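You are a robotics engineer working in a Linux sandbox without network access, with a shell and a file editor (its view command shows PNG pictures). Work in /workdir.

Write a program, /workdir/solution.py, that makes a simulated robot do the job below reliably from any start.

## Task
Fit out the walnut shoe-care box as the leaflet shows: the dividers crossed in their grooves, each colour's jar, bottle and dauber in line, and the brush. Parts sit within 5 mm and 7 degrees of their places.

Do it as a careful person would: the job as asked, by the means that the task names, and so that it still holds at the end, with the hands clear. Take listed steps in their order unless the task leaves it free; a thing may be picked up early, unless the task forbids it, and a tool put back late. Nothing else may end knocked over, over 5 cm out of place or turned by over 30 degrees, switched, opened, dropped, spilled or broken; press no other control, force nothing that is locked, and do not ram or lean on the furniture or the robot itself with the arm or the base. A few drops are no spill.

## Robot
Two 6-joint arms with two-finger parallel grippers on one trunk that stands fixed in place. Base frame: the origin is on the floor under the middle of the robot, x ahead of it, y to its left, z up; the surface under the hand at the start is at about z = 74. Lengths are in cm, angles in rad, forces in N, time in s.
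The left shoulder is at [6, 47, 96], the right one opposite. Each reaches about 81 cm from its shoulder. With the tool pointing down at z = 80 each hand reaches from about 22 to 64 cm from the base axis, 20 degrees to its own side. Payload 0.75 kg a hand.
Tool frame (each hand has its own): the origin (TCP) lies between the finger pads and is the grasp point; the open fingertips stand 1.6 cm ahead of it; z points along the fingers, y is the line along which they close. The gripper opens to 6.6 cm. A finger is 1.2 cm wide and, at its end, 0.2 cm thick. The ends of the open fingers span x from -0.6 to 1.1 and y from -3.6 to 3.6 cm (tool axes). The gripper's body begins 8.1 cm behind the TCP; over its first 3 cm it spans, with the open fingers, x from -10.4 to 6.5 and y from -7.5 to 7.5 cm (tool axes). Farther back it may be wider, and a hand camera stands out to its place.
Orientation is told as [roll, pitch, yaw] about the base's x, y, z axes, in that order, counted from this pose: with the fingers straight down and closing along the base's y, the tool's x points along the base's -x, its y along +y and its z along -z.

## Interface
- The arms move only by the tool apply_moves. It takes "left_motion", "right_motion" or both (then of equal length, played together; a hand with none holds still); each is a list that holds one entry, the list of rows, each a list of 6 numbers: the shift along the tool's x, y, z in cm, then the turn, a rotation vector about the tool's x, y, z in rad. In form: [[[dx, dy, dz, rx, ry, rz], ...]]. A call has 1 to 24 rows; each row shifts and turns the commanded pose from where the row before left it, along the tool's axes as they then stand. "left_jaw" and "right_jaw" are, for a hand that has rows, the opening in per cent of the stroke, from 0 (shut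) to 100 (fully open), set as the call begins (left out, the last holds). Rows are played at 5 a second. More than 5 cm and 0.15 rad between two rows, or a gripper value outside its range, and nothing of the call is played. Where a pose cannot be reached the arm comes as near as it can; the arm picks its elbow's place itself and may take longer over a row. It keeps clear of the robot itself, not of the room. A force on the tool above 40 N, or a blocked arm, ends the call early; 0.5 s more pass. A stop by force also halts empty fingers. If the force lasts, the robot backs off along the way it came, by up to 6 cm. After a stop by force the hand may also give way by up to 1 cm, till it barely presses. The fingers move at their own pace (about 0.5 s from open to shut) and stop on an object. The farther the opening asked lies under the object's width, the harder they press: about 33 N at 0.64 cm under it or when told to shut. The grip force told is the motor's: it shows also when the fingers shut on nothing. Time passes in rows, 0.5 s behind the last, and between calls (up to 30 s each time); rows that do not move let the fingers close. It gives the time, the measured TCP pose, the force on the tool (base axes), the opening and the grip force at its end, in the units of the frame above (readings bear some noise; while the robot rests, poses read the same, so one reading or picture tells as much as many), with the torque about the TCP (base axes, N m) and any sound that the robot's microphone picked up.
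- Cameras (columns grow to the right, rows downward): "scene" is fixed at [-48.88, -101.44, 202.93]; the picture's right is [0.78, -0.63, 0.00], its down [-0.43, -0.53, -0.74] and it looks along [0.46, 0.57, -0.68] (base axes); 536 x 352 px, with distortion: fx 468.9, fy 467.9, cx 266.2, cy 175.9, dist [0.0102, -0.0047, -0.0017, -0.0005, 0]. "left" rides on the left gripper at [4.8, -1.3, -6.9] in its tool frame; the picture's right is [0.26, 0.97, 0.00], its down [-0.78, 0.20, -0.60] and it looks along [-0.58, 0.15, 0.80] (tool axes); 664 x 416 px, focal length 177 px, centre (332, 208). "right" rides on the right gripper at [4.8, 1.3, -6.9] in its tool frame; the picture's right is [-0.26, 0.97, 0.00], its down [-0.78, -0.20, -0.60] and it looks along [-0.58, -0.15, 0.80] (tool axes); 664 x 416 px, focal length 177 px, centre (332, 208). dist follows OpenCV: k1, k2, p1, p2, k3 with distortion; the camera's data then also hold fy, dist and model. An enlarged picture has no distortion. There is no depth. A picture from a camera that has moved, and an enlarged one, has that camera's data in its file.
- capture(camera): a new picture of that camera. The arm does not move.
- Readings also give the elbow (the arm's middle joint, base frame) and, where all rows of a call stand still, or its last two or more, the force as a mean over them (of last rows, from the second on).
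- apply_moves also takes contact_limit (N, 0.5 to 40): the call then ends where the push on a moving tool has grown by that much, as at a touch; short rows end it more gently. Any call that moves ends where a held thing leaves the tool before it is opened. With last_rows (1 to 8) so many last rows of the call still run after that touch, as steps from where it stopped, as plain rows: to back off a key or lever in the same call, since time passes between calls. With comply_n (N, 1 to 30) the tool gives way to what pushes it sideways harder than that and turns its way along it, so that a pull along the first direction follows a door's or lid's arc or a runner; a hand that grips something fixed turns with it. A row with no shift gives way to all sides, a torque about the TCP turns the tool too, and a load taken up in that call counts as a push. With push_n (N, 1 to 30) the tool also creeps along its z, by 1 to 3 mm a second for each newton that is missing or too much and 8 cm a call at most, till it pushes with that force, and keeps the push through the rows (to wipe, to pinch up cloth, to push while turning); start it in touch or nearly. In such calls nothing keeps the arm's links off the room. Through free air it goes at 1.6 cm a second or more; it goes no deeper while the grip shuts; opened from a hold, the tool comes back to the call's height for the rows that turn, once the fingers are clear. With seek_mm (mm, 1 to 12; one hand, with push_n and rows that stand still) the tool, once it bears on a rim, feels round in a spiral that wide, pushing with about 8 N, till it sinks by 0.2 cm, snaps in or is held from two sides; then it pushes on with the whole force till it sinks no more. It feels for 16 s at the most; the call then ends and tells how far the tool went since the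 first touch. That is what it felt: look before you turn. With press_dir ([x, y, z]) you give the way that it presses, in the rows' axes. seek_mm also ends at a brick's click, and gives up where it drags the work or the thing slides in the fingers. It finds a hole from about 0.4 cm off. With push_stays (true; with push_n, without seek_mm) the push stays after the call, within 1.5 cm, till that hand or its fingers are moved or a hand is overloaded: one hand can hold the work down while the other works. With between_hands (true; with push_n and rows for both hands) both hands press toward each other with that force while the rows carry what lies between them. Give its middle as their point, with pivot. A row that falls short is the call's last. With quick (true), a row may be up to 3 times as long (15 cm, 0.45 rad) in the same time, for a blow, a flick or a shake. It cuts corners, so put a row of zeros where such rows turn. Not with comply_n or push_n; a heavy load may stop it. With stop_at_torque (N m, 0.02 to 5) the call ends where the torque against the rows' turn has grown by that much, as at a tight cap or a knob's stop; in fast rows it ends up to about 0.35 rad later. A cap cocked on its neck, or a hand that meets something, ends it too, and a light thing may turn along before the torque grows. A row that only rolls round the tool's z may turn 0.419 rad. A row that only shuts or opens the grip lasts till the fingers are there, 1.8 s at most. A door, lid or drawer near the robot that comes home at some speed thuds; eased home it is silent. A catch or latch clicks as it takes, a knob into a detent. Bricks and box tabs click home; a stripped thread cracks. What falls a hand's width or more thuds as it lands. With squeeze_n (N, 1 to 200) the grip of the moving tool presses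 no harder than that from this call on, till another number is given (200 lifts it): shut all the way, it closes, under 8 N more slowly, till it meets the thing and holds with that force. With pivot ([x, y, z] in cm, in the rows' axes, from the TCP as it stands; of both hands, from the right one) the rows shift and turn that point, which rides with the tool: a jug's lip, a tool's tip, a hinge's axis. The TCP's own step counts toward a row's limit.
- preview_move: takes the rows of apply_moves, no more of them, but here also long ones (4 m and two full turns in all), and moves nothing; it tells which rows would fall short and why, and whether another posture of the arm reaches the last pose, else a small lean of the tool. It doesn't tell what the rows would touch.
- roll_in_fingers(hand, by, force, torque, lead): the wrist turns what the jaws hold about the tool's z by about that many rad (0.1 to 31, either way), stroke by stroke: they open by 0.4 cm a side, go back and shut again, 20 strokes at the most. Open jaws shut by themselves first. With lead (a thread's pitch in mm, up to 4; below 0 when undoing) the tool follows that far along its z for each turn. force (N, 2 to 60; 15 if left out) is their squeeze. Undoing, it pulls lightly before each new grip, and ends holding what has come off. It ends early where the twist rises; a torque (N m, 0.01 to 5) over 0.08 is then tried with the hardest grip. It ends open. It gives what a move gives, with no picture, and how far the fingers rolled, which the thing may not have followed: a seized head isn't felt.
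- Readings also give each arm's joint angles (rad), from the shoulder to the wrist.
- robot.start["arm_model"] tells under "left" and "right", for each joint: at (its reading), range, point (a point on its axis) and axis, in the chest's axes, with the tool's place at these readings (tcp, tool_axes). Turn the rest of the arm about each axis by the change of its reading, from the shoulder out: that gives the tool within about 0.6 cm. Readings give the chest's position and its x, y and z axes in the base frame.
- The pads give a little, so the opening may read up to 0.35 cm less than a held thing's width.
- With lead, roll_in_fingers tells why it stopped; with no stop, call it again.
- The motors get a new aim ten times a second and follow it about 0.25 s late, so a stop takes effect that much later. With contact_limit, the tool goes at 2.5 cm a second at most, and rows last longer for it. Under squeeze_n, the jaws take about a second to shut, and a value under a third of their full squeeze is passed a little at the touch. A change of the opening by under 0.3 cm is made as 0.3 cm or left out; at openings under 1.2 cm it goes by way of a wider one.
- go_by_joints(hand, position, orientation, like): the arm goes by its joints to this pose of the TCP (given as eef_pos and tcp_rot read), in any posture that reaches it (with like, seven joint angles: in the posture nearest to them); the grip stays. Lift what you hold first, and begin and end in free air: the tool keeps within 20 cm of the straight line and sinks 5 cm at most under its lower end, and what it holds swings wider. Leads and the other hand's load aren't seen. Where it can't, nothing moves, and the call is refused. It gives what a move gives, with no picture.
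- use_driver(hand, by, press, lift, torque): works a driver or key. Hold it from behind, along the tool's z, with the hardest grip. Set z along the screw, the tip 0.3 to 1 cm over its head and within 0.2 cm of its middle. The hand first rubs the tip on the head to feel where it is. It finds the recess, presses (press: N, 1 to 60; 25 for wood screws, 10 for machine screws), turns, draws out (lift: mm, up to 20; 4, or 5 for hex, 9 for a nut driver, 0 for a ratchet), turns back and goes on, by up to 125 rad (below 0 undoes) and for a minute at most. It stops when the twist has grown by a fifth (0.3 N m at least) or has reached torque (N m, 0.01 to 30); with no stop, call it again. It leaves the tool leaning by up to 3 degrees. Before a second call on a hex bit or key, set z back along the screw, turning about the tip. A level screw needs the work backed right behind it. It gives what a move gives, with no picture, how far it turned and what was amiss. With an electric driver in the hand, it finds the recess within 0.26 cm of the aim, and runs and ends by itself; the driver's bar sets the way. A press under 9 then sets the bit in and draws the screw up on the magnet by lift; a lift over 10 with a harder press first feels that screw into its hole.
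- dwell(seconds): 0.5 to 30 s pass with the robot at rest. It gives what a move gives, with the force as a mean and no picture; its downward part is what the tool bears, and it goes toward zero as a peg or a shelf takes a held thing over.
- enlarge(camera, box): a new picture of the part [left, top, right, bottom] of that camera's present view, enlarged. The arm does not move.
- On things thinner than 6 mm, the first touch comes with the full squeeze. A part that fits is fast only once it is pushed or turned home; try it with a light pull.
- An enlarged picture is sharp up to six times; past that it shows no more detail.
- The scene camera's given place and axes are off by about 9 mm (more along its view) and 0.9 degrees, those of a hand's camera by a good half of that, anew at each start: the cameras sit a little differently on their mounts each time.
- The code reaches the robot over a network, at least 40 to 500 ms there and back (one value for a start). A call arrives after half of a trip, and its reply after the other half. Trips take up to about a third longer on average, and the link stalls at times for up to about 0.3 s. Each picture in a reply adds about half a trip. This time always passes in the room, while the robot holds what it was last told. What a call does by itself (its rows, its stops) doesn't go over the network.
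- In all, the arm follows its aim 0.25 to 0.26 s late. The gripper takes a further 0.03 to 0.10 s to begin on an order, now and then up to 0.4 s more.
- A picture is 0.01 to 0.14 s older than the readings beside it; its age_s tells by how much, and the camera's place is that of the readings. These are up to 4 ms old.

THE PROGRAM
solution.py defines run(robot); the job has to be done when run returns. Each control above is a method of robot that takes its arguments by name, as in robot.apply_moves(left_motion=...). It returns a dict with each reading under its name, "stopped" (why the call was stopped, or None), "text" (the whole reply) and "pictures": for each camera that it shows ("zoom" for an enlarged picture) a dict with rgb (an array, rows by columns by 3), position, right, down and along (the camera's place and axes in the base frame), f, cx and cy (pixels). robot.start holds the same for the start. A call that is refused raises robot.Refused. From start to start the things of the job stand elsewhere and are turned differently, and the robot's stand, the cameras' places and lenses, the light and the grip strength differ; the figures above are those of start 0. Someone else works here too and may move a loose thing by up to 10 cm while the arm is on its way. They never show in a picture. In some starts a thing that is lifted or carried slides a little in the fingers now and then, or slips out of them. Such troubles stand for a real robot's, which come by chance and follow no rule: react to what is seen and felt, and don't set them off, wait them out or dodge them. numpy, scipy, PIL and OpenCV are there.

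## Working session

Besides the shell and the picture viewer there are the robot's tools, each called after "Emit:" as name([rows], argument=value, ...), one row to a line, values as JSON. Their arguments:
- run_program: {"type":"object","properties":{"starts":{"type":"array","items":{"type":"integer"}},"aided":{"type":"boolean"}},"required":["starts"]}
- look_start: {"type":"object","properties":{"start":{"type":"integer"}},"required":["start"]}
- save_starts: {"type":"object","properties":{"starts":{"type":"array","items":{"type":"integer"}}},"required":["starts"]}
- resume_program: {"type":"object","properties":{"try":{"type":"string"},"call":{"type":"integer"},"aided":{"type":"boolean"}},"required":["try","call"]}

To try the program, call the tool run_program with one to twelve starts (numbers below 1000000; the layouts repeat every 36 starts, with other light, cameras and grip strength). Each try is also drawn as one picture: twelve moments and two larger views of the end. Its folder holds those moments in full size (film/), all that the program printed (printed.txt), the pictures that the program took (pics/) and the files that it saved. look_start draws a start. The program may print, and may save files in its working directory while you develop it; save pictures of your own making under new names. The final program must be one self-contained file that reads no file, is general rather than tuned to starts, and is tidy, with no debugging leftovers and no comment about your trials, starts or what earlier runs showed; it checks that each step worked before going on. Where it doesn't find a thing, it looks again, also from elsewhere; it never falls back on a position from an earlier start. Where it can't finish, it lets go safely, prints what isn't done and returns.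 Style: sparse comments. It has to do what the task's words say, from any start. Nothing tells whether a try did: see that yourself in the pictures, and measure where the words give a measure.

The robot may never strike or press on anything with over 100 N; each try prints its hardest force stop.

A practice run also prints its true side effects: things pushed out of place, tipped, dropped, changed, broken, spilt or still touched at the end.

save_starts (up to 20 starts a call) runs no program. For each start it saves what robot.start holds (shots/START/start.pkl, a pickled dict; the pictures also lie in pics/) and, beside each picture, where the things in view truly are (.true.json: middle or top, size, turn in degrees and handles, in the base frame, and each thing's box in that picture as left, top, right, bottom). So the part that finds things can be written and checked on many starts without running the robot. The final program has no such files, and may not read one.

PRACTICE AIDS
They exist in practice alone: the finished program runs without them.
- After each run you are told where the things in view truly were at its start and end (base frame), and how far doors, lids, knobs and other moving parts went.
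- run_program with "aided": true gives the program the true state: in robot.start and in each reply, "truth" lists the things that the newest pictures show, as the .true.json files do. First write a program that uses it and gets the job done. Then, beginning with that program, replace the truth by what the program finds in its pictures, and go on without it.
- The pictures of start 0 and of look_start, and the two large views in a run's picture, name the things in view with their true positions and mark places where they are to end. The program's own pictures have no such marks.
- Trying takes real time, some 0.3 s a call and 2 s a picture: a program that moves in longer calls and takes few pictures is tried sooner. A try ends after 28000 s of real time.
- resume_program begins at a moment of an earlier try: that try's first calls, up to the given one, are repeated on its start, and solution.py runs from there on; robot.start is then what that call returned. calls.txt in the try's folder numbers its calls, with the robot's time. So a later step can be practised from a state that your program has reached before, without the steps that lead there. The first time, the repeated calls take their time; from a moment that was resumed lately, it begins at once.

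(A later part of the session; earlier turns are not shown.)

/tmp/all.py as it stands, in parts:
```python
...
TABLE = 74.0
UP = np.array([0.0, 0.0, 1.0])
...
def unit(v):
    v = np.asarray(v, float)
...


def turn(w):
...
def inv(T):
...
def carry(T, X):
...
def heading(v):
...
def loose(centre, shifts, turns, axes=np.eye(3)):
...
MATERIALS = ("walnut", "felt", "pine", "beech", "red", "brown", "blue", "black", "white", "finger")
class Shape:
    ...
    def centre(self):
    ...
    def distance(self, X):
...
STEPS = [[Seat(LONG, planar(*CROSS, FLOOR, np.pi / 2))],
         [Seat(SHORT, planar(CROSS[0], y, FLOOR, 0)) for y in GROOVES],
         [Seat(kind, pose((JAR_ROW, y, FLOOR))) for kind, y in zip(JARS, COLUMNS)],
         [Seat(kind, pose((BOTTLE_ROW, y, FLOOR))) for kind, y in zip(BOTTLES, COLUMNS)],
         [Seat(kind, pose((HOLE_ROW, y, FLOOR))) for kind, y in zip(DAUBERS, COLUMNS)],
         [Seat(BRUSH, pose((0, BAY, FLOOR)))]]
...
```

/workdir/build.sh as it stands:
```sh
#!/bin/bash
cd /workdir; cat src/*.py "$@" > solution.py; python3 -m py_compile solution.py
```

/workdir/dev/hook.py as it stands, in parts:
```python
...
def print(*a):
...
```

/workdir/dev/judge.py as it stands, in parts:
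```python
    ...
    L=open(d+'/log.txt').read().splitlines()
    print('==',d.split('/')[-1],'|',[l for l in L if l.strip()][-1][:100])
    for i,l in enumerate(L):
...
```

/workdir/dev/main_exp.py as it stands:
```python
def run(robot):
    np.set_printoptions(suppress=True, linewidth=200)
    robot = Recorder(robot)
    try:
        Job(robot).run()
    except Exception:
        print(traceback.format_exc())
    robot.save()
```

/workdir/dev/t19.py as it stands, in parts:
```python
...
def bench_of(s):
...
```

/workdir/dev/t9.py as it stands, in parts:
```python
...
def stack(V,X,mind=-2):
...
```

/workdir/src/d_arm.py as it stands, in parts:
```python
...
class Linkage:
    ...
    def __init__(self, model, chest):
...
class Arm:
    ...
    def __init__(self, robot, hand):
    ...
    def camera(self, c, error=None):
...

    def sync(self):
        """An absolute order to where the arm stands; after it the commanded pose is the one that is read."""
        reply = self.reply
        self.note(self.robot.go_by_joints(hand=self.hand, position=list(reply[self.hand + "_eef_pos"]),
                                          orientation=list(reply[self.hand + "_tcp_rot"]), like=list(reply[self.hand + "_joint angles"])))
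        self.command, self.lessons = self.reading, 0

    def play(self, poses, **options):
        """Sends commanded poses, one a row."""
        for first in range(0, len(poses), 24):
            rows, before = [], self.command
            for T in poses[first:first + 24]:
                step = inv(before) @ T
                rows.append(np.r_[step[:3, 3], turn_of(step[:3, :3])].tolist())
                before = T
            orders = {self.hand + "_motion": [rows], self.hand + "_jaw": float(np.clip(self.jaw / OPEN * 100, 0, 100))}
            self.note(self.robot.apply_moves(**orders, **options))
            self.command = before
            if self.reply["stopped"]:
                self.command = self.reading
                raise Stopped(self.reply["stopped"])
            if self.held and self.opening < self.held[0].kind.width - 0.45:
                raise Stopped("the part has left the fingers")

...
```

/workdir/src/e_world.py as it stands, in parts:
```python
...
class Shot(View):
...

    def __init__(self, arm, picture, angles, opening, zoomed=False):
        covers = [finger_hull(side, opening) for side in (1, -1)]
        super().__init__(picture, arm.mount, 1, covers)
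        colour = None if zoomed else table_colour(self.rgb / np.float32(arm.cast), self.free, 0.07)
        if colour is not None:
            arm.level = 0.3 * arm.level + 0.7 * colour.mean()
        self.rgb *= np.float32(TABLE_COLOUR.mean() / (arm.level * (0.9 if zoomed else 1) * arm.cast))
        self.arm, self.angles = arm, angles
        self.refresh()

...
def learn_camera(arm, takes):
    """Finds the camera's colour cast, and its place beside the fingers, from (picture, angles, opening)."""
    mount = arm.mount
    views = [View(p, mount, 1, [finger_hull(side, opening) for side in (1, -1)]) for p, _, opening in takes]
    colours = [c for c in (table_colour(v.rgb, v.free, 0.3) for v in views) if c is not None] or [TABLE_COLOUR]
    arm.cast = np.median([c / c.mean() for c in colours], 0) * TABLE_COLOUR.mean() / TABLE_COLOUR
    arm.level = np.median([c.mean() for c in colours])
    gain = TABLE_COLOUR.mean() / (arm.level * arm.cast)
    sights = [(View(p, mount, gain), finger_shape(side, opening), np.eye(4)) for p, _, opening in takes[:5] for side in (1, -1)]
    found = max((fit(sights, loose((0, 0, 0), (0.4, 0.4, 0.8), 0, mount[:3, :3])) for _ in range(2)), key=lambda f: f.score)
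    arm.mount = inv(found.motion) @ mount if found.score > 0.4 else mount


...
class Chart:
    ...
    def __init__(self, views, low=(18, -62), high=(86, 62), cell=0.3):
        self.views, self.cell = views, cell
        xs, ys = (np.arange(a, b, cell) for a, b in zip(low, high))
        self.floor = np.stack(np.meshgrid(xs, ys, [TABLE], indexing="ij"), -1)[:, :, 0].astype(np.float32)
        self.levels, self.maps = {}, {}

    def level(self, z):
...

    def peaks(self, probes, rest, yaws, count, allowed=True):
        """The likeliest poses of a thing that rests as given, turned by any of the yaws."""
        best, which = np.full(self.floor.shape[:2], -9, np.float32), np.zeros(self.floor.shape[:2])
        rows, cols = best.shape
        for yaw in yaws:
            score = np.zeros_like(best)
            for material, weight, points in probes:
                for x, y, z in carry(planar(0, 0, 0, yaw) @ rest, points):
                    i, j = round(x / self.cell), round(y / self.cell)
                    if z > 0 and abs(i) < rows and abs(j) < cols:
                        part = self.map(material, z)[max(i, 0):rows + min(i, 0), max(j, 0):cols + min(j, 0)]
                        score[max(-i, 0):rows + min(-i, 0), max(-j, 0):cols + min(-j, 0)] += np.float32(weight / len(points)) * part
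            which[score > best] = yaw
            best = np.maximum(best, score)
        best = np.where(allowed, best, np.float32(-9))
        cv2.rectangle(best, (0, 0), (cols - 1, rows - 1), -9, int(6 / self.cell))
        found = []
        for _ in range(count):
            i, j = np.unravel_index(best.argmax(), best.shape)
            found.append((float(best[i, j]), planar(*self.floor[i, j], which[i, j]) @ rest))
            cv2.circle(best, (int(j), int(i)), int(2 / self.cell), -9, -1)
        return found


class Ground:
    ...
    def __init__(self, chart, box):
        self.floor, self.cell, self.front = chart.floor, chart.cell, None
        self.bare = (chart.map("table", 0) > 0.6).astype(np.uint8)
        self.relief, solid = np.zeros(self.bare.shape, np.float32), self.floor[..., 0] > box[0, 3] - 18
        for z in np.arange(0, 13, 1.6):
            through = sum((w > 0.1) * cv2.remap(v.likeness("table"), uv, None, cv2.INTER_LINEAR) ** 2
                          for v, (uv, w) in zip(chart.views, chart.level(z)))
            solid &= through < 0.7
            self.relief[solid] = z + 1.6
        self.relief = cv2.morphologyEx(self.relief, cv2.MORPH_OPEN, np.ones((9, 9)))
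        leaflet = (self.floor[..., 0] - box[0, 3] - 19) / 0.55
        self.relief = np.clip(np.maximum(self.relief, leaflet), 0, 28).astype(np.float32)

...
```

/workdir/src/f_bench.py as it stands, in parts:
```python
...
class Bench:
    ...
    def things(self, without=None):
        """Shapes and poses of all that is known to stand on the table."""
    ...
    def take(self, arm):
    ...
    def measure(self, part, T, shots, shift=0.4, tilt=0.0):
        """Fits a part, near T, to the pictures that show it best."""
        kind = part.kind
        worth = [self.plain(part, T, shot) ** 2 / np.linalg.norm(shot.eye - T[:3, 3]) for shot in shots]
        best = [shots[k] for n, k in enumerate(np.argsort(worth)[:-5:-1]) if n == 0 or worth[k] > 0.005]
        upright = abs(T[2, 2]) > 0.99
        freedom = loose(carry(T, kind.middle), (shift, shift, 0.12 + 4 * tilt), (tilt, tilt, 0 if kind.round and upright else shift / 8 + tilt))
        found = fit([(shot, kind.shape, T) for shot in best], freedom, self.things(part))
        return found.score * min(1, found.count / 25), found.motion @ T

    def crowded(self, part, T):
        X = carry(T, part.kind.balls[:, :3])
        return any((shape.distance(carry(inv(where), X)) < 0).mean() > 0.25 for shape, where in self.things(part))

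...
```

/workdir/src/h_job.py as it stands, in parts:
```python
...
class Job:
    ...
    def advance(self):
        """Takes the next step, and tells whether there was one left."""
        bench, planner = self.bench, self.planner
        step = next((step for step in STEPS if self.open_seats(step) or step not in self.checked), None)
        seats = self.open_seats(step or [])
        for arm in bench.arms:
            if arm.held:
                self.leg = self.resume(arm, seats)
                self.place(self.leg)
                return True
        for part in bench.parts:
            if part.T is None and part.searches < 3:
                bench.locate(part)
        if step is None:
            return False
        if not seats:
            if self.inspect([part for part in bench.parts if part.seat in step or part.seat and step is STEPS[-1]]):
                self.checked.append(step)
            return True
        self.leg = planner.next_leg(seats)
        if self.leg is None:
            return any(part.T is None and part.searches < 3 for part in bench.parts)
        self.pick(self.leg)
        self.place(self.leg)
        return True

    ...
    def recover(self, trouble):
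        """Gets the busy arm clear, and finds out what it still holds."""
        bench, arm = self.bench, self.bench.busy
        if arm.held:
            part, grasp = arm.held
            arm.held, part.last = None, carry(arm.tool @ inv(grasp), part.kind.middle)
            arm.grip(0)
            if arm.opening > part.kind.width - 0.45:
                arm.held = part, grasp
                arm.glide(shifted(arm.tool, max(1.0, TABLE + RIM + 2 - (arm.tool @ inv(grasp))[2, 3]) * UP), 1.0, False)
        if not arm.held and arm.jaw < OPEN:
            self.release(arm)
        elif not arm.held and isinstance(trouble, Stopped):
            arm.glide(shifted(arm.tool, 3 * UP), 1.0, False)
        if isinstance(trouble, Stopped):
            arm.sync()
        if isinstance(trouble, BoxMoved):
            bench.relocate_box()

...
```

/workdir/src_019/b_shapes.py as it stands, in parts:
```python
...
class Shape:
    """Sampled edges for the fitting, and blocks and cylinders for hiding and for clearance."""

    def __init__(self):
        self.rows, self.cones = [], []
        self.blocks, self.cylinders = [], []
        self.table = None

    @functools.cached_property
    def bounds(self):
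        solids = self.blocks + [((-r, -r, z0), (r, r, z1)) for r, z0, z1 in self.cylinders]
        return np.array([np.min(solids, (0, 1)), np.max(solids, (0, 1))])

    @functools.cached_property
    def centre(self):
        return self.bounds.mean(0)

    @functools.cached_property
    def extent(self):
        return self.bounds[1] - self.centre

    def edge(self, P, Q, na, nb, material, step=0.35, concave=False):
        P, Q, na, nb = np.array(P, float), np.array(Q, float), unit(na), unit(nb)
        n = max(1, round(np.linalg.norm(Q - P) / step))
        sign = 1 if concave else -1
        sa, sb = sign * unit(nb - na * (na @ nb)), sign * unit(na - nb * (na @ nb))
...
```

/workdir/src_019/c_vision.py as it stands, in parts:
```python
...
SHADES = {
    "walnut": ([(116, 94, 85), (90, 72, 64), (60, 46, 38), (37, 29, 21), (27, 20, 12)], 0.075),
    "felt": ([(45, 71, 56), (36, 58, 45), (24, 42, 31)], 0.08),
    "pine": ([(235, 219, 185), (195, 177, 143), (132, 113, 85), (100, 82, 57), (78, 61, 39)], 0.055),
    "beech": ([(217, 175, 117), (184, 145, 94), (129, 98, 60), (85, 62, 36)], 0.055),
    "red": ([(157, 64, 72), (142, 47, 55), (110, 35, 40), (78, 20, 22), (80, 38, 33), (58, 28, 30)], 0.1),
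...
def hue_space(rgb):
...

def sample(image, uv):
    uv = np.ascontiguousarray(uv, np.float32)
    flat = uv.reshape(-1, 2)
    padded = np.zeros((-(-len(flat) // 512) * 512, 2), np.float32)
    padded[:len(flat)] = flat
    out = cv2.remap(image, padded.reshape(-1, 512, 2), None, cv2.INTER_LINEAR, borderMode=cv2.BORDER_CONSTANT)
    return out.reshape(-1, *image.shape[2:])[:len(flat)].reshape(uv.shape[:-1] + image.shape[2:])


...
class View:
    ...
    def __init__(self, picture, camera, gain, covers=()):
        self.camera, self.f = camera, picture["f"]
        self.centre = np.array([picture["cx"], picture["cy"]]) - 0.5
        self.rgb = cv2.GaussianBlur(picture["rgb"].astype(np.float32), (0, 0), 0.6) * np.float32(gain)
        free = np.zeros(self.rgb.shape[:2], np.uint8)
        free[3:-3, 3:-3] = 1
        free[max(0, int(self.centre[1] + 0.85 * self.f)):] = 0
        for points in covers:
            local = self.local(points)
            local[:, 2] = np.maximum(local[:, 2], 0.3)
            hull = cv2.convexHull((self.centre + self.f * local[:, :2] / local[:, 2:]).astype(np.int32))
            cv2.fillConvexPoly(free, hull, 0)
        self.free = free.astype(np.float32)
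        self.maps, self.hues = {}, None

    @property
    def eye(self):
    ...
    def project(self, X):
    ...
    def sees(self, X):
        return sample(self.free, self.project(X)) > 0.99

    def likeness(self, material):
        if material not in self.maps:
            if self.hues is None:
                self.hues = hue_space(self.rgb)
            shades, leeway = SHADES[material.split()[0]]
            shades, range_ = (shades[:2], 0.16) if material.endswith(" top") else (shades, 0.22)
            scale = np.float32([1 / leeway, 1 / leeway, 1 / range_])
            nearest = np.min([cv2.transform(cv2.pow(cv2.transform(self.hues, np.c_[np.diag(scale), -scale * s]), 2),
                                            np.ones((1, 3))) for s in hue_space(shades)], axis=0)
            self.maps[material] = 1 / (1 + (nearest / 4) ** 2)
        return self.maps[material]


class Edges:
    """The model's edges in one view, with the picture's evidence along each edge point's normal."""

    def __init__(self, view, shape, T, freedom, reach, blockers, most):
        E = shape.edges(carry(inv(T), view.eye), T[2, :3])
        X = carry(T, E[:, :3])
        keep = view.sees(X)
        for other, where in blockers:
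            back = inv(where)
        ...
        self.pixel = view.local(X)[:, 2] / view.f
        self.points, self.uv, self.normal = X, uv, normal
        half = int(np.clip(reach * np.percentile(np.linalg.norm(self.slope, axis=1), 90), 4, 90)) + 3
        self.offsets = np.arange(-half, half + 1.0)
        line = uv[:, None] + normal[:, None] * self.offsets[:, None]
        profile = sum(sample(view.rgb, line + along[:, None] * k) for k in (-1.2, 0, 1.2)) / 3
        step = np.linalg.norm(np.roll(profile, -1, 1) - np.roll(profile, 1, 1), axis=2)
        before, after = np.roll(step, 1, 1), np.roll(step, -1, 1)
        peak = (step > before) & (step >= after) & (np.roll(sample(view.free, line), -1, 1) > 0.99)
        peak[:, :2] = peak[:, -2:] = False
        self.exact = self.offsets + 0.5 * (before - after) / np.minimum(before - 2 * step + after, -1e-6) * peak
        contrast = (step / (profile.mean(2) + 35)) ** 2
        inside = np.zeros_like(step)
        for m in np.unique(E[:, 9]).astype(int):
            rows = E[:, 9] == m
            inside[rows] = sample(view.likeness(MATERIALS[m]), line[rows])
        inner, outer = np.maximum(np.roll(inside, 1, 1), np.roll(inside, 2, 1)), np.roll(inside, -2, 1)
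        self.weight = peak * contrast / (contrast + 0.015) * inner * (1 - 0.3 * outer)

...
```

Emit:
run_program(starts=[0,2,3,4,5,7,8,9,10,11,12,13], aided=true)

```text
start 0: the simulator could not run this start; take another

start 2: the program ran to its end; ended at 414 s after 147 calls; force stops 0; side effects: none; picture: runs/020_start2/film.png
truly, at the start (base frame, cm): walnut shoe-care box middle [43.7, -3.3, 76.2], turned -90.0 degrees; long divider middle [27.1, -9.9, 76.5], turned -77.0 degrees; short divider middle [29.0, -26.2, 76.5], turned 11.0 degrees; short divider middle [29.8, -30.3, 76.5], turned 11.0 degrees; short divider middle [30.6, -34.4, 76.5], turned 11.0 degrees; black polish jar middle [56.1, 5.8, 76.6], turned 167.0 degrees; black tint bottle middle [27.1, 26.4, 78.2], turned -138.0 degrees; black dauber middle [54.2, -31.9, 79.8], turned -77.0 degrees; brown polish jar middle [27.6, 16.0, 76.6], turned -70.0 degrees; brown tint bottle middle [53.7, 27.0, 78.2], turned -90.0 degrees; brown dauber middle [46.1, -33.9, 79.8], turned -77.0 degrees; red polish jar middle [55.8, 19.1, 76.6], turned -69.0 degrees; red tint bottle middle [28.3, 37.6, 78.2], turned -85.0 degrees; red dauber middle [42.0, -34.8, 79.8], turned -77.0 degrees; blue polish jar middle [37.5, 18.1, 76.6], turned -69.0 degrees; blue tint bottle middle [45.0, 26.9, 78.2], turned 148.0 degrees
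truly, at the end (base frame, cm): walnut shoe-care box middle [43.7, -3.3, 76.2], turned -90.0 degrees; long divider middle [42.6, -0.5, 76.7], turned -90.0 degrees; short divider middle [42.6, -6.3, 76.7], turned 0.0 degrees; short divider middle [42.5, -0.5, 76.7], turned -180.0 degrees; short divider middle [29.3, -34.7, 76.5], turned 10.0 degrees; black polish jar middle [56.1, 5.8, 76.6], turned 167.0 degrees; black dauber middle [54.2, -31.9, 79.8], turned -77.0 degrees; brown polish jar middle [27.6, 16.0, 76.6], turned -70.0 degrees; brown tint bottle middle [53.7, 27.0, 78.2], turned -90.0 degrees; brown dauber middle [46.1, -33.9, 79.8], turned -77.0 degrees; red polish jar middle [55.8, 19.1, 76.6], turned -69.0 degrees; red dauber middle [42.0, -34.8, 79.8], turned -77.0 degrees; blue polish jar middle [37.5, 18.1, 76.6], turned -69.0 degrees; blue tint bottle middle [45.0, 26.9, 78.2], turned 148.0 degrees; blue dauber middle [50.2, -32.9, 79.8], turned -77.0 degrees; buffing brush middle [44.1, -23.0, 76.5], turned -90.0 degrees

start 3: the simulator could not run this start; take another

start 4: the simulator could not run this start; take another

start 5: the simulator could not run this start; take another

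start 7: the simulator could not run this start; take another

start 8: the simulator could not run this start; take another

start 9: the program ran to its end; ended at 1136 s after 446 calls; force stops 0; side effects: none; picture: runs/020_start9/film.png
truly, at the start (base frame, cm): walnut shoe-care box middle [40.5, -13.6, 76.2], turned -90.0 degrees; long divider middle [27.3, -15.9, 76.5], turned -88.0 degrees; short divider middle [31.2, -33.6, 76.5], turned -2.0 degrees; short divider middle [31.1, -37.8, 76.5], turned -2.0 degrees; short divider middle [31.0, -42.0, 76.5], turned -2.0 degrees; black polish jar middle [51.5, 11.8, 76.6], turned -26.0 degrees; black tint bottle middle [30.9, 9.4, 78.2], turned -177.0 degrees; black dauber middle [53.2, -40.8, 79.8], turned -86.0 degrees; brown polish jar middle [43.9, 8.9, 76.6], turned 167.0 degrees; brown tint bottle middle [55.2, 4.4, 78.2], turned 80.0 degrees; brown dauber middle [44.9, -41.4, 79.8], turned -86.0 degrees; red polish jar middle [62.5, 20.5, 76.6], turned -49.0 degrees; red tint bottle middle [25.1, 20.9, 78.2], turned 14.0 degrees; red dauber middle [40.7, -41.7, 79.8], turned -86.0 degrees; blue polish jar middle [55.0, -3.9, 76.6], turned -162.0 degrees; blue tint bottle middle [39.4, 17.7, 78.2], turned 36.0 degrees
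truly, at the end (base frame, cm): walnut shoe-care box middle [40.6, -13.5, 76.2], turned -90.0 degrees; long divider middle [39.4, -10.8, 76.7], turned -90.0 degrees; short divider middle [39.4, -16.6, 76.7], turned 0.0 degrees; short divider middle [39.4, -10.7, 76.7], turned 0.0 degrees; short divider middle [39.4, -5.0, 76.7], turned 0.0 degrees; black polish jar middle [36.6, -2.1, 77.6], turned -40.0 degrees; black tint bottle middle [42.6, -2.0, 79.2], turned 168.0 degrees; black dauber middle [46.7, -2.0, 80.2], turned -40.0 degrees; brown polish jar middle [36.7, -8.0, 77.6], turned -163.0 degrees; brown tint bottle middle [42.5, -7.8, 79.2], turned 80.0 degrees; brown dauber middle [46.8, -7.9, 80.2], turned -55.0 degrees; red polish jar middle [36.7, -13.8, 77.6], turned -123.0 degrees; red tint bottle middle [42.4, -13.5, 79.2], turned -120.0 degrees; red dauber middle [46.7, -13.6, 80.2], turned -55.0 degrees; blue polish jar middle [36.6, -19.4, 77.6], turned -87.0 degrees; blue tint bottle middle [42.5, -19.5, 79.2], turned -114.0 degrees

start 10: the program ran to its end; ended at 1118 s after 531 calls; force stops 0; side effects: none; picture: runs/020_start10/film.png
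truly, at the start (base frame, cm): walnut shoe-care box middle [52.7, -11.5, 76.2], turned -90.0 degrees; long divider middle [39.1, -15.8, 76.5], turned -82.0 degrees; short divider middle [39.2, -33.8, 76.5], turned 16.0 degrees; short divider middle [40.4, -37.9, 76.5], turned 16.0 degrees; short divider middle [41.6, -41.9, 76.5], turned 16.0 degrees; black polish jar middle [66.1, -20.2, 76.6], turned 80.0 degrees; black tint bottle middle [44.9, 14.5, 78.2], turned -58.0 degrees; black dauber middle [65.8, -44.2, 79.8], turned -90.0 degrees; brown polish jar middle [36.6, 9.8, 76.6], turned 14.0 degrees; brown tint bottle middle [64.8, 2.0, 78.2], turned 97.0 degrees; brown dauber middle [57.4, -44.3, 79.8], turned -90.0 degrees; red polish jar middle [67.4, -12.4, 76.6], turned -92.0 degrees; red tint bottle middle [37.8, 27.4, 78.2], turned 169.0 degrees; red dauber middle [53.2, -44.3, 79.8], turned -90.0 degrees; blue polish jar middle [71.3, 20.4, 76.6], turned -64.0 degrees; blue tint bottle middle [53.2, 13.6, 78.2], turned 41.0 degrees
truly, at the end (base frame, cm): walnut shoe-care box middle [52.8, -11.5, 76.2], turned -90.0 degrees; long divider middle [51.7, -8.7, 76.7], turned -90.0 degrees; short divider middle [51.6, -8.8, 76.7], turned 0.0 degrees; short divider middle [51.7, -2.9, 76.7], turned 180.0 degrees; short divider middle [51.6, -14.6, 76.7], turned 0.0 degrees; black polish jar middle [49.0, 0.1, 77.6], turned 139.0 degrees; black tint bottle middle [54.7, -0.1, 79.2], turned 33.0 degrees; black dauber middle [58.9, 0.0, 80.2], turned -14.0 degrees; brown polish jar middle [48.9, -5.6, 77.6], turned -1.0 degrees; brown tint bottle middle [54.7, -5.7, 79.2], turned 82.0 degrees; brown dauber middle [58.9, -5.9, 80.2], turned -133.0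 degrees; red polish jar middle [48.8, -11.5, 77.6], turned -2.0 degrees; red tint bottle middle [54.6, -11.6, 79.2], turned 109.0 degrees; red dauber middle [58.9, -11.7, 80.2], turned -105.0 degrees; blue polish jar middle [48.8, -17.3, 77.6], turned 176.0 degrees; blue tint bottle middle [54.4, -17.5, 79.2], turned -15.0 degrees

start 11: the simulator could not run this start; take another

start 12: the simulator could not run this start; take another

start 13: the simulator could not run this start; take another
```

```bash
cd /workdir; ls -d runs/020*; free -m; df -h /workdir | tail -1; python3 dev/judge.py '020_*'; tail -30 runs/020_start2/log.txt | cut -c1-140
```

```text
runs/020_start0
runs/020_start10
runs/020_start11
runs/020_start12
runs/020_start13
runs/020_start2
runs/020_start3
runs/020_start4
runs/020_start5
runs/020_start7
runs/020_start8
runs/020_start9
               total        used        free      shared  buff/cache   available
Mem:            3984         356        3513          13         336        3628
Swap:              0           0           0
/dev/vda        252G  2.8G   79G   4% /
== 020_start0 |    find black bottle 1 1.75 0.61 [25.32 10.04 78.27  0.    0.    1.  ]
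   work 2.3 -0.3 left -0.06 [ 0.004 -0.007  0.065  0.004 -0.001 -0.004]
   [call 96 picture 28]
   box fit 0.65 573 [-0.04  -0.034 -0.169 -0.001  0.003 -0.001]
  placed short divider 0.81 [ 0.032 -0.289 -0.011 -0.082 -0.002 -0.   ]
   [call 99 picture 29]
  pick short divider right score 0.65 off [-0.08 -0.13 -0.01  0.    0.   -0.01] lean 16 cost 0.9 
   down [ 0.025  0.015 -0.122 -0.003  0.001  0.001]
   opening 0.47 [ 0.054  0.035 -0.092 -0.003  0.001  0.001]
   [call 110 picture 30]
   held [0.72, 0.71] 53 [0.026 0.003 0.048 0.003 0.01  0.003]
   box fit 0.65 489 [ 0.032  0.004  0.069 -0.    -0.001 -0.001]
   hover [-0.073  0.075  0.087  0.001  0.     0.002]
   work 3.7 2.8 left 2.74 [ 0.025  0.044 -2.745  0.003  0.    -0.001]
   work 2.8 2.3 left 2.31 [ 0.023 -0.052 -2.313  0.003  0.003  0.002]
   work 2.3 -0.3 left -0.05 [ 0.01  -0.049  0.046 -0.001  0.006 -0.005]
   [call 121 picture 31]
   box fit 0.68 587 [-0.013 -0.022 -0.022 -0.001  0.001 -0.   ]
  placed short divider 0.81 [-0.008 -0.23   0.021 -0.08  -0.002  0.002]
   [call 125 picture 32]
  pick short divider right score 0.67 off [-0.1  -0.15 -0.04  0.    0.   -0.01] lean 40 cost 3.6 
   down [-0.056 -0.079 -0.127 -0.002  0.004 -0.001]
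   opening 0.47 [-0.036 -0.099 -0.146  0.002  0.003  0.003]
   STOP 131 stopped in row 8 (right hand): the held thing left the tool; the commanded pose is now the measured one
MISHAP stopped in row 8 (right hand): the held thing left the tool; the commanded pose is now the measured one opening 0.0 [ 28.2 -34.7  83.
   [call 139 picture 33]
   [call 141 picture 34]
   box fit 0.58 448 [-0.023  0.15  -0.076  0.     0.003 -0.001]
   [call 145 picture 35]
   find short divider 28 1.42 0.46 [ 26.61 -30.86  74.54   0.05  -0.82  -0.58]
Not in place: short divider, black jar, brown jar, red jar, blue jar, black bottle, brown bottle, red bottle, blue bottle, black dauber, broTraceback (most recent call last):
  File "/workdir/dev/judge.py", line 12, in <module>
    R=pickle.load(open(d+'/rec.pkl','rb')); last={}
                  ~~~~^^^^^^^^^^^^^^^^^^^
FileNotFoundError: [Errno 2] No such file or directory: '/workdir/runs/020_start0/rec.pkl'
```

```bash
cd /workdir; ls -la runs/020_start0 runs/020_start3 runs/020_start2; for s in 0 3 4 5 7 8 11 12 13; do echo $s $(wc -l < runs/020_start$s/log.txt) $(tail -1 runs/020_start$s/log.txt | cut -c1-80); done; dmesg 2>/dev/null | tail -5; cat /sys/fs/cgroup/memory.events 2>/dev/null; sed -i 's/^    R=pickle.load(open(d+.\/rec.pkl.,.rb.)); last={}/    if not glob.glob(d+"\/rec.pkl"): continue\n&/; s/\[l for l in L if l.strip()\]\[-1\]/([""]+[l for l in L if l.strip()])[-1]/' dev/judge.py; python3 dev/judge.py 020_start9 020_start10
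```

```text
runs/020_start0:
total 108
drwxr-xr-x  4 agent agent  4096 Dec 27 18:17 .
drwxr-xr-x 59 agent agent  4096 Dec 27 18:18 ..
drwxr-xr-x  2 agent agent  4096 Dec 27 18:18 .link
-rw-r--r--  1 agent agent  1743 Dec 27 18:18 log.txt
drwxr-xr-x  2 agent agent  4096 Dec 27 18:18 pics
-rw-r--r--  1 agent agent     0 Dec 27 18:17 printed.txt
-rw-r--r--  1 agent agent 86840 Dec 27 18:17 solution.py

runs/020_start2:
total 8168
drwxr-xr-x  4 agent agent    4096 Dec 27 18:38 .
drwxr-xr-x 59 agent agent    4096 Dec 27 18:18 ..
-rw-r--r--  1 agent agent    3232 Jan  1  1970 calls.txt
drwxr-xr-x  2 agent agent    4096 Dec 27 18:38 film
-rw-r--r--  1 agent agent 1544092 Jan  1  1970 film.png
-rw-r--r--  1 agent agent    6264 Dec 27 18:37 log.txt
drwxr-xr-x  2 agent agent    4096 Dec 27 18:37 pics
-rw-r--r--  1 agent agent       0 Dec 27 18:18 printed.txt
-rw-r--r--  1 agent agent 6700882 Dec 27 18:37 rec.pkl
-rw-r--r--  1 agent agent   86840 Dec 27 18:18 solution.py

runs/020_start3:
total 108
drwxr-xr-x  4 agent agent  4096 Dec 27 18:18 .
drwxr-xr-x 59 agent agent  4096 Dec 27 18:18 ..
drwxr-xr-x  2 agent agent  4096 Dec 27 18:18 .link
-rw-r--r--  1 agent agent  1226 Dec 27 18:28 log.txt
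drwxr-xr-x  2 agent agent  4096 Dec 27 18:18 pics
-rw-r--r--  1 agent agent     0 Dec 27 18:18 printed.txt
-rw-r--r--  1 agent agent 86840 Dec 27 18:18 solution.py
0 39 find black bottle 1 1.75 0.61 [25.32 10.04 78.27 0. 0. 1. ]
3 30 [call 40 picture 17]
4 38 box fit 0.59 704 [-0.036 0.065 -0.191 0.006 -0.002 0.003]
5 40 find short divider 1 1.48 0.48 [ 26.52 -38.55 76.45 0. 0. 1. ]
7 31 box fit 0.73 690 [ 0.012 0.04 -0.005 -0.001 -0.001 0. ]
8 36 box fit 0.61 638 [ 0.079 -0.021 -0.166 0.004 -0.007 0.005]
11 37 find long divider 1 1.45 0.44 [30.5 3.08 76.48 0. 0. 1. ]
12 12 [call 26 picture 12]
13 36 [call 47 picture 20]
== 020_start9 | Not in place: short divider
    341 UNSEATED short divider
    worst [(0.19, 'red polish jar', 0), (0.21, 'black tint bottle', 0)] max tilt 0 13
== 020_start10 | The box is fitted out.
    252 STOP 365 stopped in row 7 (right hand): the held thing left the tool; the commanded pose is now the measured one
    253 MISHAP stopped in row 7 (right hand): the held thing left the tool; the commanded pose is now the measured one opening 0.0 [35.9 -
    260 find blue bottle 13 1.68 0.62 [35.78 -3.19 78.13  0.    0.    1.  ]
    worst [(0.25, 'black polish jar', 0), (0.27, 'brown polish jar', 0)] max tilt 0 13
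```

```bash
cd /workdir; cat > dev/t28.py <<'E'
import resource
from t19 import *
t=time.time()
with contextlib.redirect_stdout(io.StringIO()): b,shots=bench_of(3)
print(len(shots),'shots',round(time.time()-t,1),'s peak MB',resource.getrusage(resource.RUSAGE_SELF).ru_maxrss//1024)
E
python3 dev/t28.py; sed -n 305,345p runs/020_start9/log.txt | cut -c1-100; sed -n 244,263p runs/020_start10/log.txt | cut -c1-150; python3 dev/joints.py 020_start10 362 367;  python3 dev/joints.py 020_start2 129 133; python3 dev/pics.py 020_start2 32 33 34 35 s=1.2 e=0 t=short
```

```text
20 shots 11.5 s peak MB 989
   opening 3.9 [ 0.095 -0.041  0.125 -0.004 -0.003  0.003]
   [call 429 picture 82]
   held [0.62, 0.63] 84 [-0.005 -0.031 -0.111  0.007  0.001  0.009]
   box fit 0.47 175 [-0.055  0.009  0.027  0.     0.002 -0.   ]
   down [-0.062 -0.103  0.019 -0.006  0.001 -0.002]
   [call 435 picture 83]
   box fit 0.54 382 [-0.031 -0.057  0.054 -0.001  0.001 -0.   ]
  placed brush 0.83 [-0.032  0.096 -0.014 -0.019  0.011  0.   ]
   [call 437 picture 84]
   box fit 0.65 408 [-0.031 -0.013  0.004 -0.001  0.     0.   ]
   [call 439 picture 85]
   box fit 0.63 480 [ 0.046  0.043  0.002 -0.    -0.001 -0.001]
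  inspect long divider 0.64 [0.082 0.027]
  inspect short divider 0.77 [0.26  0.108]
  inspect short divider 0.7 [0.254 0.12 ]
  inspect short divider 0.69 [0.037 0.023]
  inspect black bottle 0.63 [0.152 0.02 ]
  inspect brown bottle 0.69 [0.131 0.011]
  inspect red bottle 0.71 [0.221 0.017]
  inspect blue bottle 0.67 [0.151 0.015]
  inspect black jar 0.48 [0.195 0.039]
  inspect brown jar 0.58 [0.341 0.065]
  inspect red jar 0.58 [0.31  0.043]
  inspect blue jar 0.51 [0.147 0.042]
  inspect black dauber 0.63 [0.142 0.012]
  inspect brown dauber 0.62 [0.053 0.008]
  inspect red dauber 0.63 [0.149 0.018]
  inspect blue dauber 0.66 [0.076 0.007]
  inspect brush 0.6 [0.126 0.009]
   [call 442 picture 86]
   box fit 0.55 415 [ 0.018 -0.032  0.056 -0.001 -0.001  0.001]
  inspect short divider 0.68 [0.273 0.13 ]
  inspect short divider 0.67 [0.101 0.031]
   [call 445 picture 87]
   box fit 0.64 460 [-0.004  0.035  0.047  0.    -0.001  0.   ]
  inspect short divider 0.69 [0.228 0.102]
UNSEATED short divider
Not in place: short divider
   [call 358 picture 68]
   box fit 0.73 346 [-0.042 -0.053 -0.022 -0.001  0.    -0.   ]
  placed red bottle 0.7 [-0.149  0.007 -0.03  -0.008  0.022  0.   ]
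   [call 360 picture 69]
   box fit 0.75 286 [ 0.07   0.063  0.032  0.001 -0.001 -0.   ]
  pick blue bottle right score 0.6 off [0.05 0.05 0.02 0.   0.   0.  ] lean 8 cost 0.1 
   down [-0.091 -0.007 -0.098  0.     0.004  0.002]
   opening 2.18 [-0.061 -0.008 -0.069 -0.001  0.002  0.002]
   STOP 365 stopped in row 7 (right hand): the held thing left the tool; the commanded pose is now the measured one
MISHAP stopped in row 7 (right hand): the held thing left the tool; the commanded pose is now the measured one opening 0.0 [35.9 -3.  86.7]
   [call 372 picture 70]
   box fit 0.7 635 [ 0.063 -0.027 -0.012 -0.    -0.    -0.001]
   [call 374 picture 71]
   box fit 0.68 645 [-0.056  0.042 -0.033  0.001  0.003 -0.002]
   [call 377 picture 72]
   box fit 0.67 101 [ 0.037  0.055  0.019  0.001 -0.001  0.   ]
   find blue bottle 13 1.68 0.62 [35.78 -3.19 78.13  0.    0.    1.  ]
   [call 379 picture 73]
   box fit 0.75 288 [ 0.024  0.044  0.016  0.001 -0.001 -0.001]
  pick blue bottle right score 0.59 off [ 0.03  0.05 -0.01  0.    0.    0.  ] lean 8 cost 0.1 
362 r rows 6 t 761.7 moved [ 0.5 26.6 15.9] cmd-read [ 2.3 -0.3 -1.3  7.2 -2.7 -1.6] z 82.96 jaw 61 F [0.2, 0.7, 1.6]
363 r rows 3 t 763.1 moved [0.3 7.  3.2] cmd-read [ 2.  -0.5 -0.9  8.4 -1.8 -3.1] z 82.52 jaw 61 F [1.0, 0.9, 2.0]
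364 r rows 2 t 764.6 moved [-0.3  0.1  1. ] cmd-read [ 2.3 -0.6 -1.9  5.9 -1.  -1.3] z 82.49 jaw 0 F [-0.6, -2.1, 6.3]
365 r rows 8 t 766.6 moved [ -0.9 -62.3 -43. ] cmd-read [  2.6 -44.7 -14.8   1.8   1.6   2.3] z 86.82 jaw 0 F [0.4, 0.6, -1.6]
366 r rows 2 t 767.8 moved [ 0.2  0.2 -1.8] cmd-read [  2.5 -44.8 -13.1  -0.5  -0.2   3.3] z 86.86 jaw 0 F [-0.6, -0.2, -0.7]
367 r rows 2 t 769.3 moved [ 0.1 -1.   4.8] cmd-read [  2.4 -43.9 -17.9  -1.    8.6   3.4] z 86.79 jaw 15 F [1.4, 2.9, -0.5]
129 r rows 2 t 361.6 moved [ 0.7 -0.2 -0.7] cmd-read [ -1.4 -18.    5.8  -2.7   4.3   2.2] z 78.62 jaw 35 F [-0.1, -0.3, -0.3]
130 r rows 2 t 363.2 moved [ 0.8  0.2 -0.5] cmd-read [ -2.2 -18.1   6.3  -3.    2.6  -3.6] z 78.64 jaw 0 F [-0.1, -0.4, 0.3]
131 r rows 8 t 365.6 moved [   2.7 -120.     3.4] cmd-read [ -3.6 -30.   -4.2  -1.7   9.1   1.7] z 83.03 jaw 0 F [0.7, -0.3, -2.7]
132 r rows 2 t 367.0 moved [-1.9 -1.2  1.1] cmd-read [ -1.7 -28.7  -5.3  -3.8   9.5   4.2] z 83.05 jaw 0 F [1.0, 0.1, -1.1]
133 r rows 2 t 368.7 moved [ 1.6  1.1 -0.8] cmd-read [ -3.3 -29.8  -4.5  -2.4   8.5   3.6] z 83.04 jaw 15 F [0.6, 0.3, 0.2]
32 [('short divider', [42.6, -6.3, 76.7], 0.0, 0), ('short divider', [42.5, -0.5, 76.7], -180.0, 0), ('short divider', [30.5, -34.6, 76.5], 11.0, 0)]
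33 [('short divider', [42.6, -6.3, 76.7], 0.0, 0), ('short divider', [42.5, -0.5, 76.7], -180.0, 0), ('short divider', [29.3, -34.7, 76.5], 10.0, 0)]
34 [('short divider', [42.6, -6.3, 76.7], 0.0, 0), ('short divider', [42.5, -0.5, 76.7], -180.0, 0), ('short divider', [29.3, -34.7, 76.5], 10.0, 0)]
35 [('short divider', [42.6, -6.3, 76.7], 0.0, 0), ('short divider', [42.5, -0.5, 76.7], -180.0, 0), ('short divider', [29.3, -34.7, 76.5], 10.0, 0)]
```

View /workdir/view/a.png

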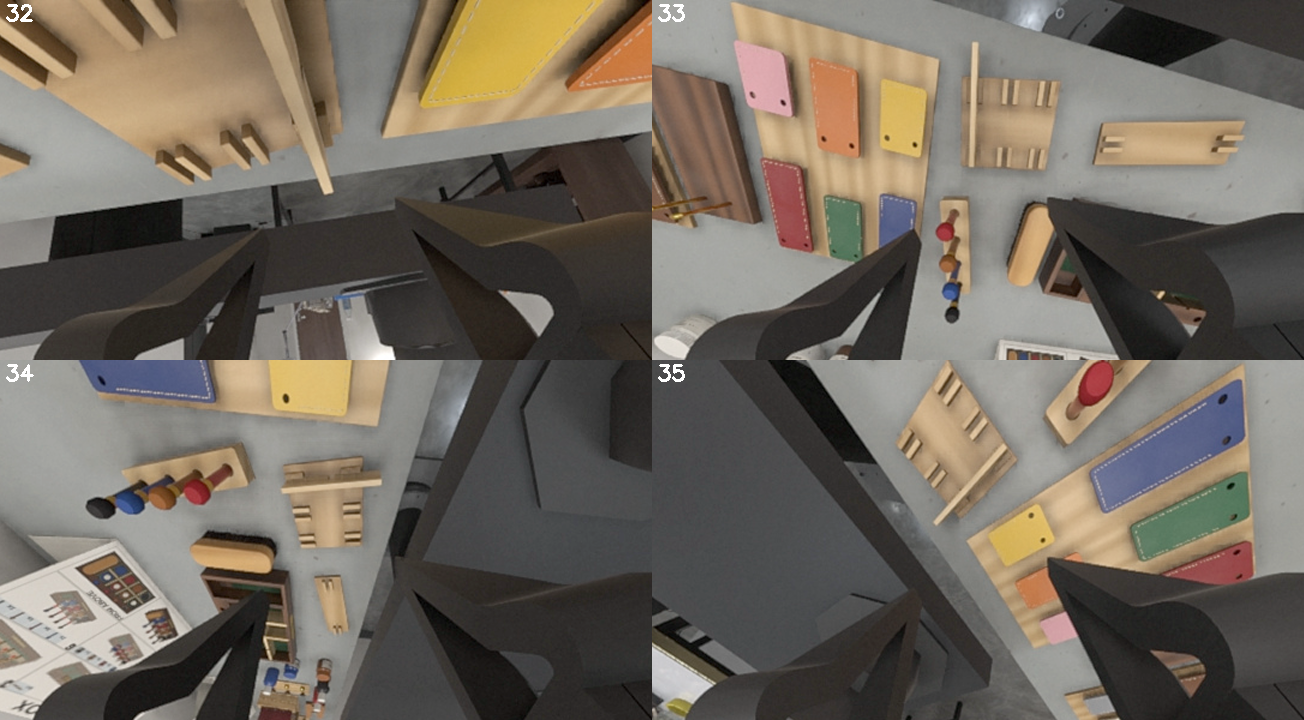

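```bash
cd /workdir; python3 - <<'E'
p='/workdir/src/c_vision.py'; s=open(p).read()
s=s.replace('''def sample(image, uv):''','''HUE_LOW, HUE_STEP, HUE_BINS = np.float32([-0.9, -0.9, 3.0]), np.float32([0.0125, 0.0125, 0.07]), (170, 140, 42)


@functools.lru_cache(None)
def palette(material):
    """How much each bin of the hue space looks like a material, from 0 to 255."""
    shades, leeway = SHADES[material.split()[0]]
    shades, range_ = (shades[:2], 0.16) if material.endswith(" top") else (shades, 0.22)
    axes = np.ix_(*[low + step * np.arange(n) for low, step, n in zip(HUE_LOW, HUE_STEP, HUE_BINS)])
    distances = (sum(np.float32((axis - s) / w) ** 2 for axis, s, w in zip(axes, shade, (leeway, leeway, range_))) for shade in hue_space(shades))
    return np.uint8(255.5 / (1 + (functools.reduce(np.minimum, distances) / 4) ** 2)).ravel()


def sample(image, uv):''')
s=s.replace('''        self.rgb = cv2.GaussianBlur(picture["rgb"].astype(np.float32), (0, 0), 0.6) * np.float32(gain)
        free = np.zeros(self.rgb.shape[:2], np.uint8)
        free[3:-3, 3:-3] = 1
        free[max(0, int(self.centre[1] + 0.85 * self.f)):] = 0
''','''        rgb = picture["rgb"][:int(self.centre[1] + 0.85 * self.f) + 3]
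        self.rgb = cv2.GaussianBlur(rgb.astype(np.float32), (0, 0), 0.6) * np.float32(gain)
        self.free = np.zeros(rgb.shape[:2], np.uint8)
        self.free[3:-3, 3:-3] = 255
''').replace("cv2.fillConvexPoly(free, hull, 0)","cv2.fillConvexPoly(self.free, hull, 0)").replace('''        self.free = free.astype(np.float32)
        self.maps, self.hues = {}, None
''','')
s=s.replace("return sample(self.free, self.project(X)) > 0.99","return sample(self.free, self.project(X)) > 252").replace("-1, 1) > 0.99)","-1, 1) > 252)")
a=s.index('    def likeness(self, material):'); b=s.index('class Edges:')
s=s[:a]+'''    @functools.cached_property
    def bins(self):
        bins = np.rint((hue_space(self.rgb) - HUE_LOW) / HUE_STEP).astype(np.int32)
        return np.ravel_multi_index(np.moveaxis(bins, -1, 0), HUE_BINS, mode="clip").astype(np.int32)

    def likeness(self, material):
        return palette(material).take(self.bins)


'''+s[b:]
s=s.replace("inside[rows] = sample(view.likeness(MATERIALS[m]), line[rows])","inside[rows] = sample(view.likeness(MATERIALS[m]), line[rows]) / 255")
open(p,'w').write(s)

p='/workdir/src/e_world.py'; s=open(p).read()
a=s.index('        self.levels, self.maps = {}, {}'); b=s.index('    def peaks(')
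s=s[:a]+'''        self.steep, self.maps = [], {}
        for view in views:
            v, u = np.indices(view.free.shape, np.float32)
            ray = np.stack([(u - view.centre[0]) / view.f, (v - view.centre[1]) / view.f, np.ones_like(u)], -1)
            self.steep.append(np.uint8(view.free * np.maximum(unit(ray) @ -view.camera[2, :3], 0) ** 3))

    def lay(self, view, image, z):
        """A view's image, laid over the level z."""
        plane = np.array([(0, self.cell, 0), (self.cell, 0, 0), self.floor[0, 0] + z * UP - view.eye]).T
        lens = np.array([(view.f, 0, view.centre[0]), (0, view.f, view.centre[1]), (0, 0, 1)])
        flags = cv2.INTER_LINEAR | cv2.WARP_INVERSE_MAP
        return cv2.warpPerspective(image, lens @ view.camera[:3, :3].T @ plane, self.floor.shape[1::-1], flags=flags) / np.float32(255)

    def layers(self, material, z):
        """From each view, the material's likeness over the level z, and the weight that it has there."""
        for view, steep in zip(self.views, self.steep):
            over = view.eye[2] - TABLE - z
            if over > 2:
                yield self.lay(view, view.likeness(material), z), self.lay(view, steep, z) * np.float32(900 / over ** 2)

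    def map(self, material, z):
        z = round(z * 2.5) / 2.5
        if (material, z) not in self.maps:
            total, weights = np.zeros(self.floor.shape[:2], np.float32), 0.03
            for likeness, weight in self.layers(material, z):
                total, weights = total + likeness * weight, weights + weight
            self.maps[material, z] = total / weights
        return self.maps[material, z]

'''+s[b:]
s=s.replace('''            through = sum((w > 0.1) * cv2.remap(v.likeness("table"), uv, None, cv2.INTER_LINEAR) ** 2
                          for v, (uv, w) in zip(chart.views, chart.level(z)))
            solid &= through < 0.7''','''            solid &= sum((weight > 0.1) * likeness ** 2 for likeness, weight in chart.layers("table", z)) < 0.7''')
s=s.replace("def __init__(self, arm, picture, angles, opening, zoomed=False):","def __init__(self, arm, picture, angles, opening):").replace("colour = None if zoomed else table_colour","colour = table_colour").replace("(arm.level * (0.9 if zoomed else 1) * arm.cast)","(arm.level * arm.cast)")
open(p,'w').write(s)

p='/workdir/src/d_arm.py'; s=open(p).read()
a=s.index('    def sync(self):'); b=s.index('    def play(')
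s=s[:a]+s[b:]
s=s.replace("                self.command = self.reading\n","                self.command, self.lessons = self.reading, 0\n")
open(p,'w').write(s)
p='/workdir/src/h_job.py'; s=open(p).read()
s=s.replace('''        if isinstance(trouble, Stopped):
            arm.sync()
''','')
s=s.replace("if part.seat in step or part.seat and step is STEPS[-1]])","if part.seat in step or part.seat and part.kind.round and step is STEPS[-1]])")
open(p,'w').write(s)
p='/workdir/src/f_bench.py'; s=open(p).read()
s=s.replace('''        upright = abs(T[2, 2]) > 0.99
        freedom = loose(carry(T, kind.middle), (shift, shift, 0.12 + 4 * tilt), (tilt, tilt, 0 if kind.round and upright else shift / 8 + tilt))
''','''        upright = T[2, 2] > 0.99
        turns = (tilt * (not (kind.width < 1 and upright and tilt < 0.1)), tilt, 0 if kind.round and upright else shift / 8 + tilt)
        freedom = loose(carry(T, kind.middle), (shift, shift, 0.12 + 4 * tilt), turns, turn([0, 0, heading(T[:3, 0])]))
''')
s=s.replace('''        return any((shape.distance(carry(inv(where), X)) < 0).mean() > 0.25 for shape, where in self.things(part))''','''        things = [(shape, where) for shape, where in self.things(part) if shape is not part.kind.rack]
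        return any((shape.distance(carry(inv(where), X)) < 0).mean() > 0.25 for shape, where in things)''')
open(p,'w').write(s)
E
python3 dev/t28.py; python3 dev/t19.py
```

```text
20 shots 9.7 s peak MB 245
1 9.9 maxerr 0.12 []
2 10.0 maxerr 0.04 []
3 9.7 maxerr 0.05 []
4 9.9 maxerr 0.16 []
5 9.7 maxerr 0.14 []
6 9.4 maxerr 0.15 []
7 9.1 maxerr 0.09 []
8 9.0 maxerr 0.08 []
9 8.6 maxerr 0.14 []
10 8.8 maxerr 0.11 []
11 8.6 maxerr 0.1 []
12 8.9 maxerr 0.14 []
```

```bash
cd /workdir; ./build.sh dev/hook.py dev/main_exp.py; rm -rf runs/020_start{0,3,4,5,7,8,11,12,13}
```

```text
(no output)
```

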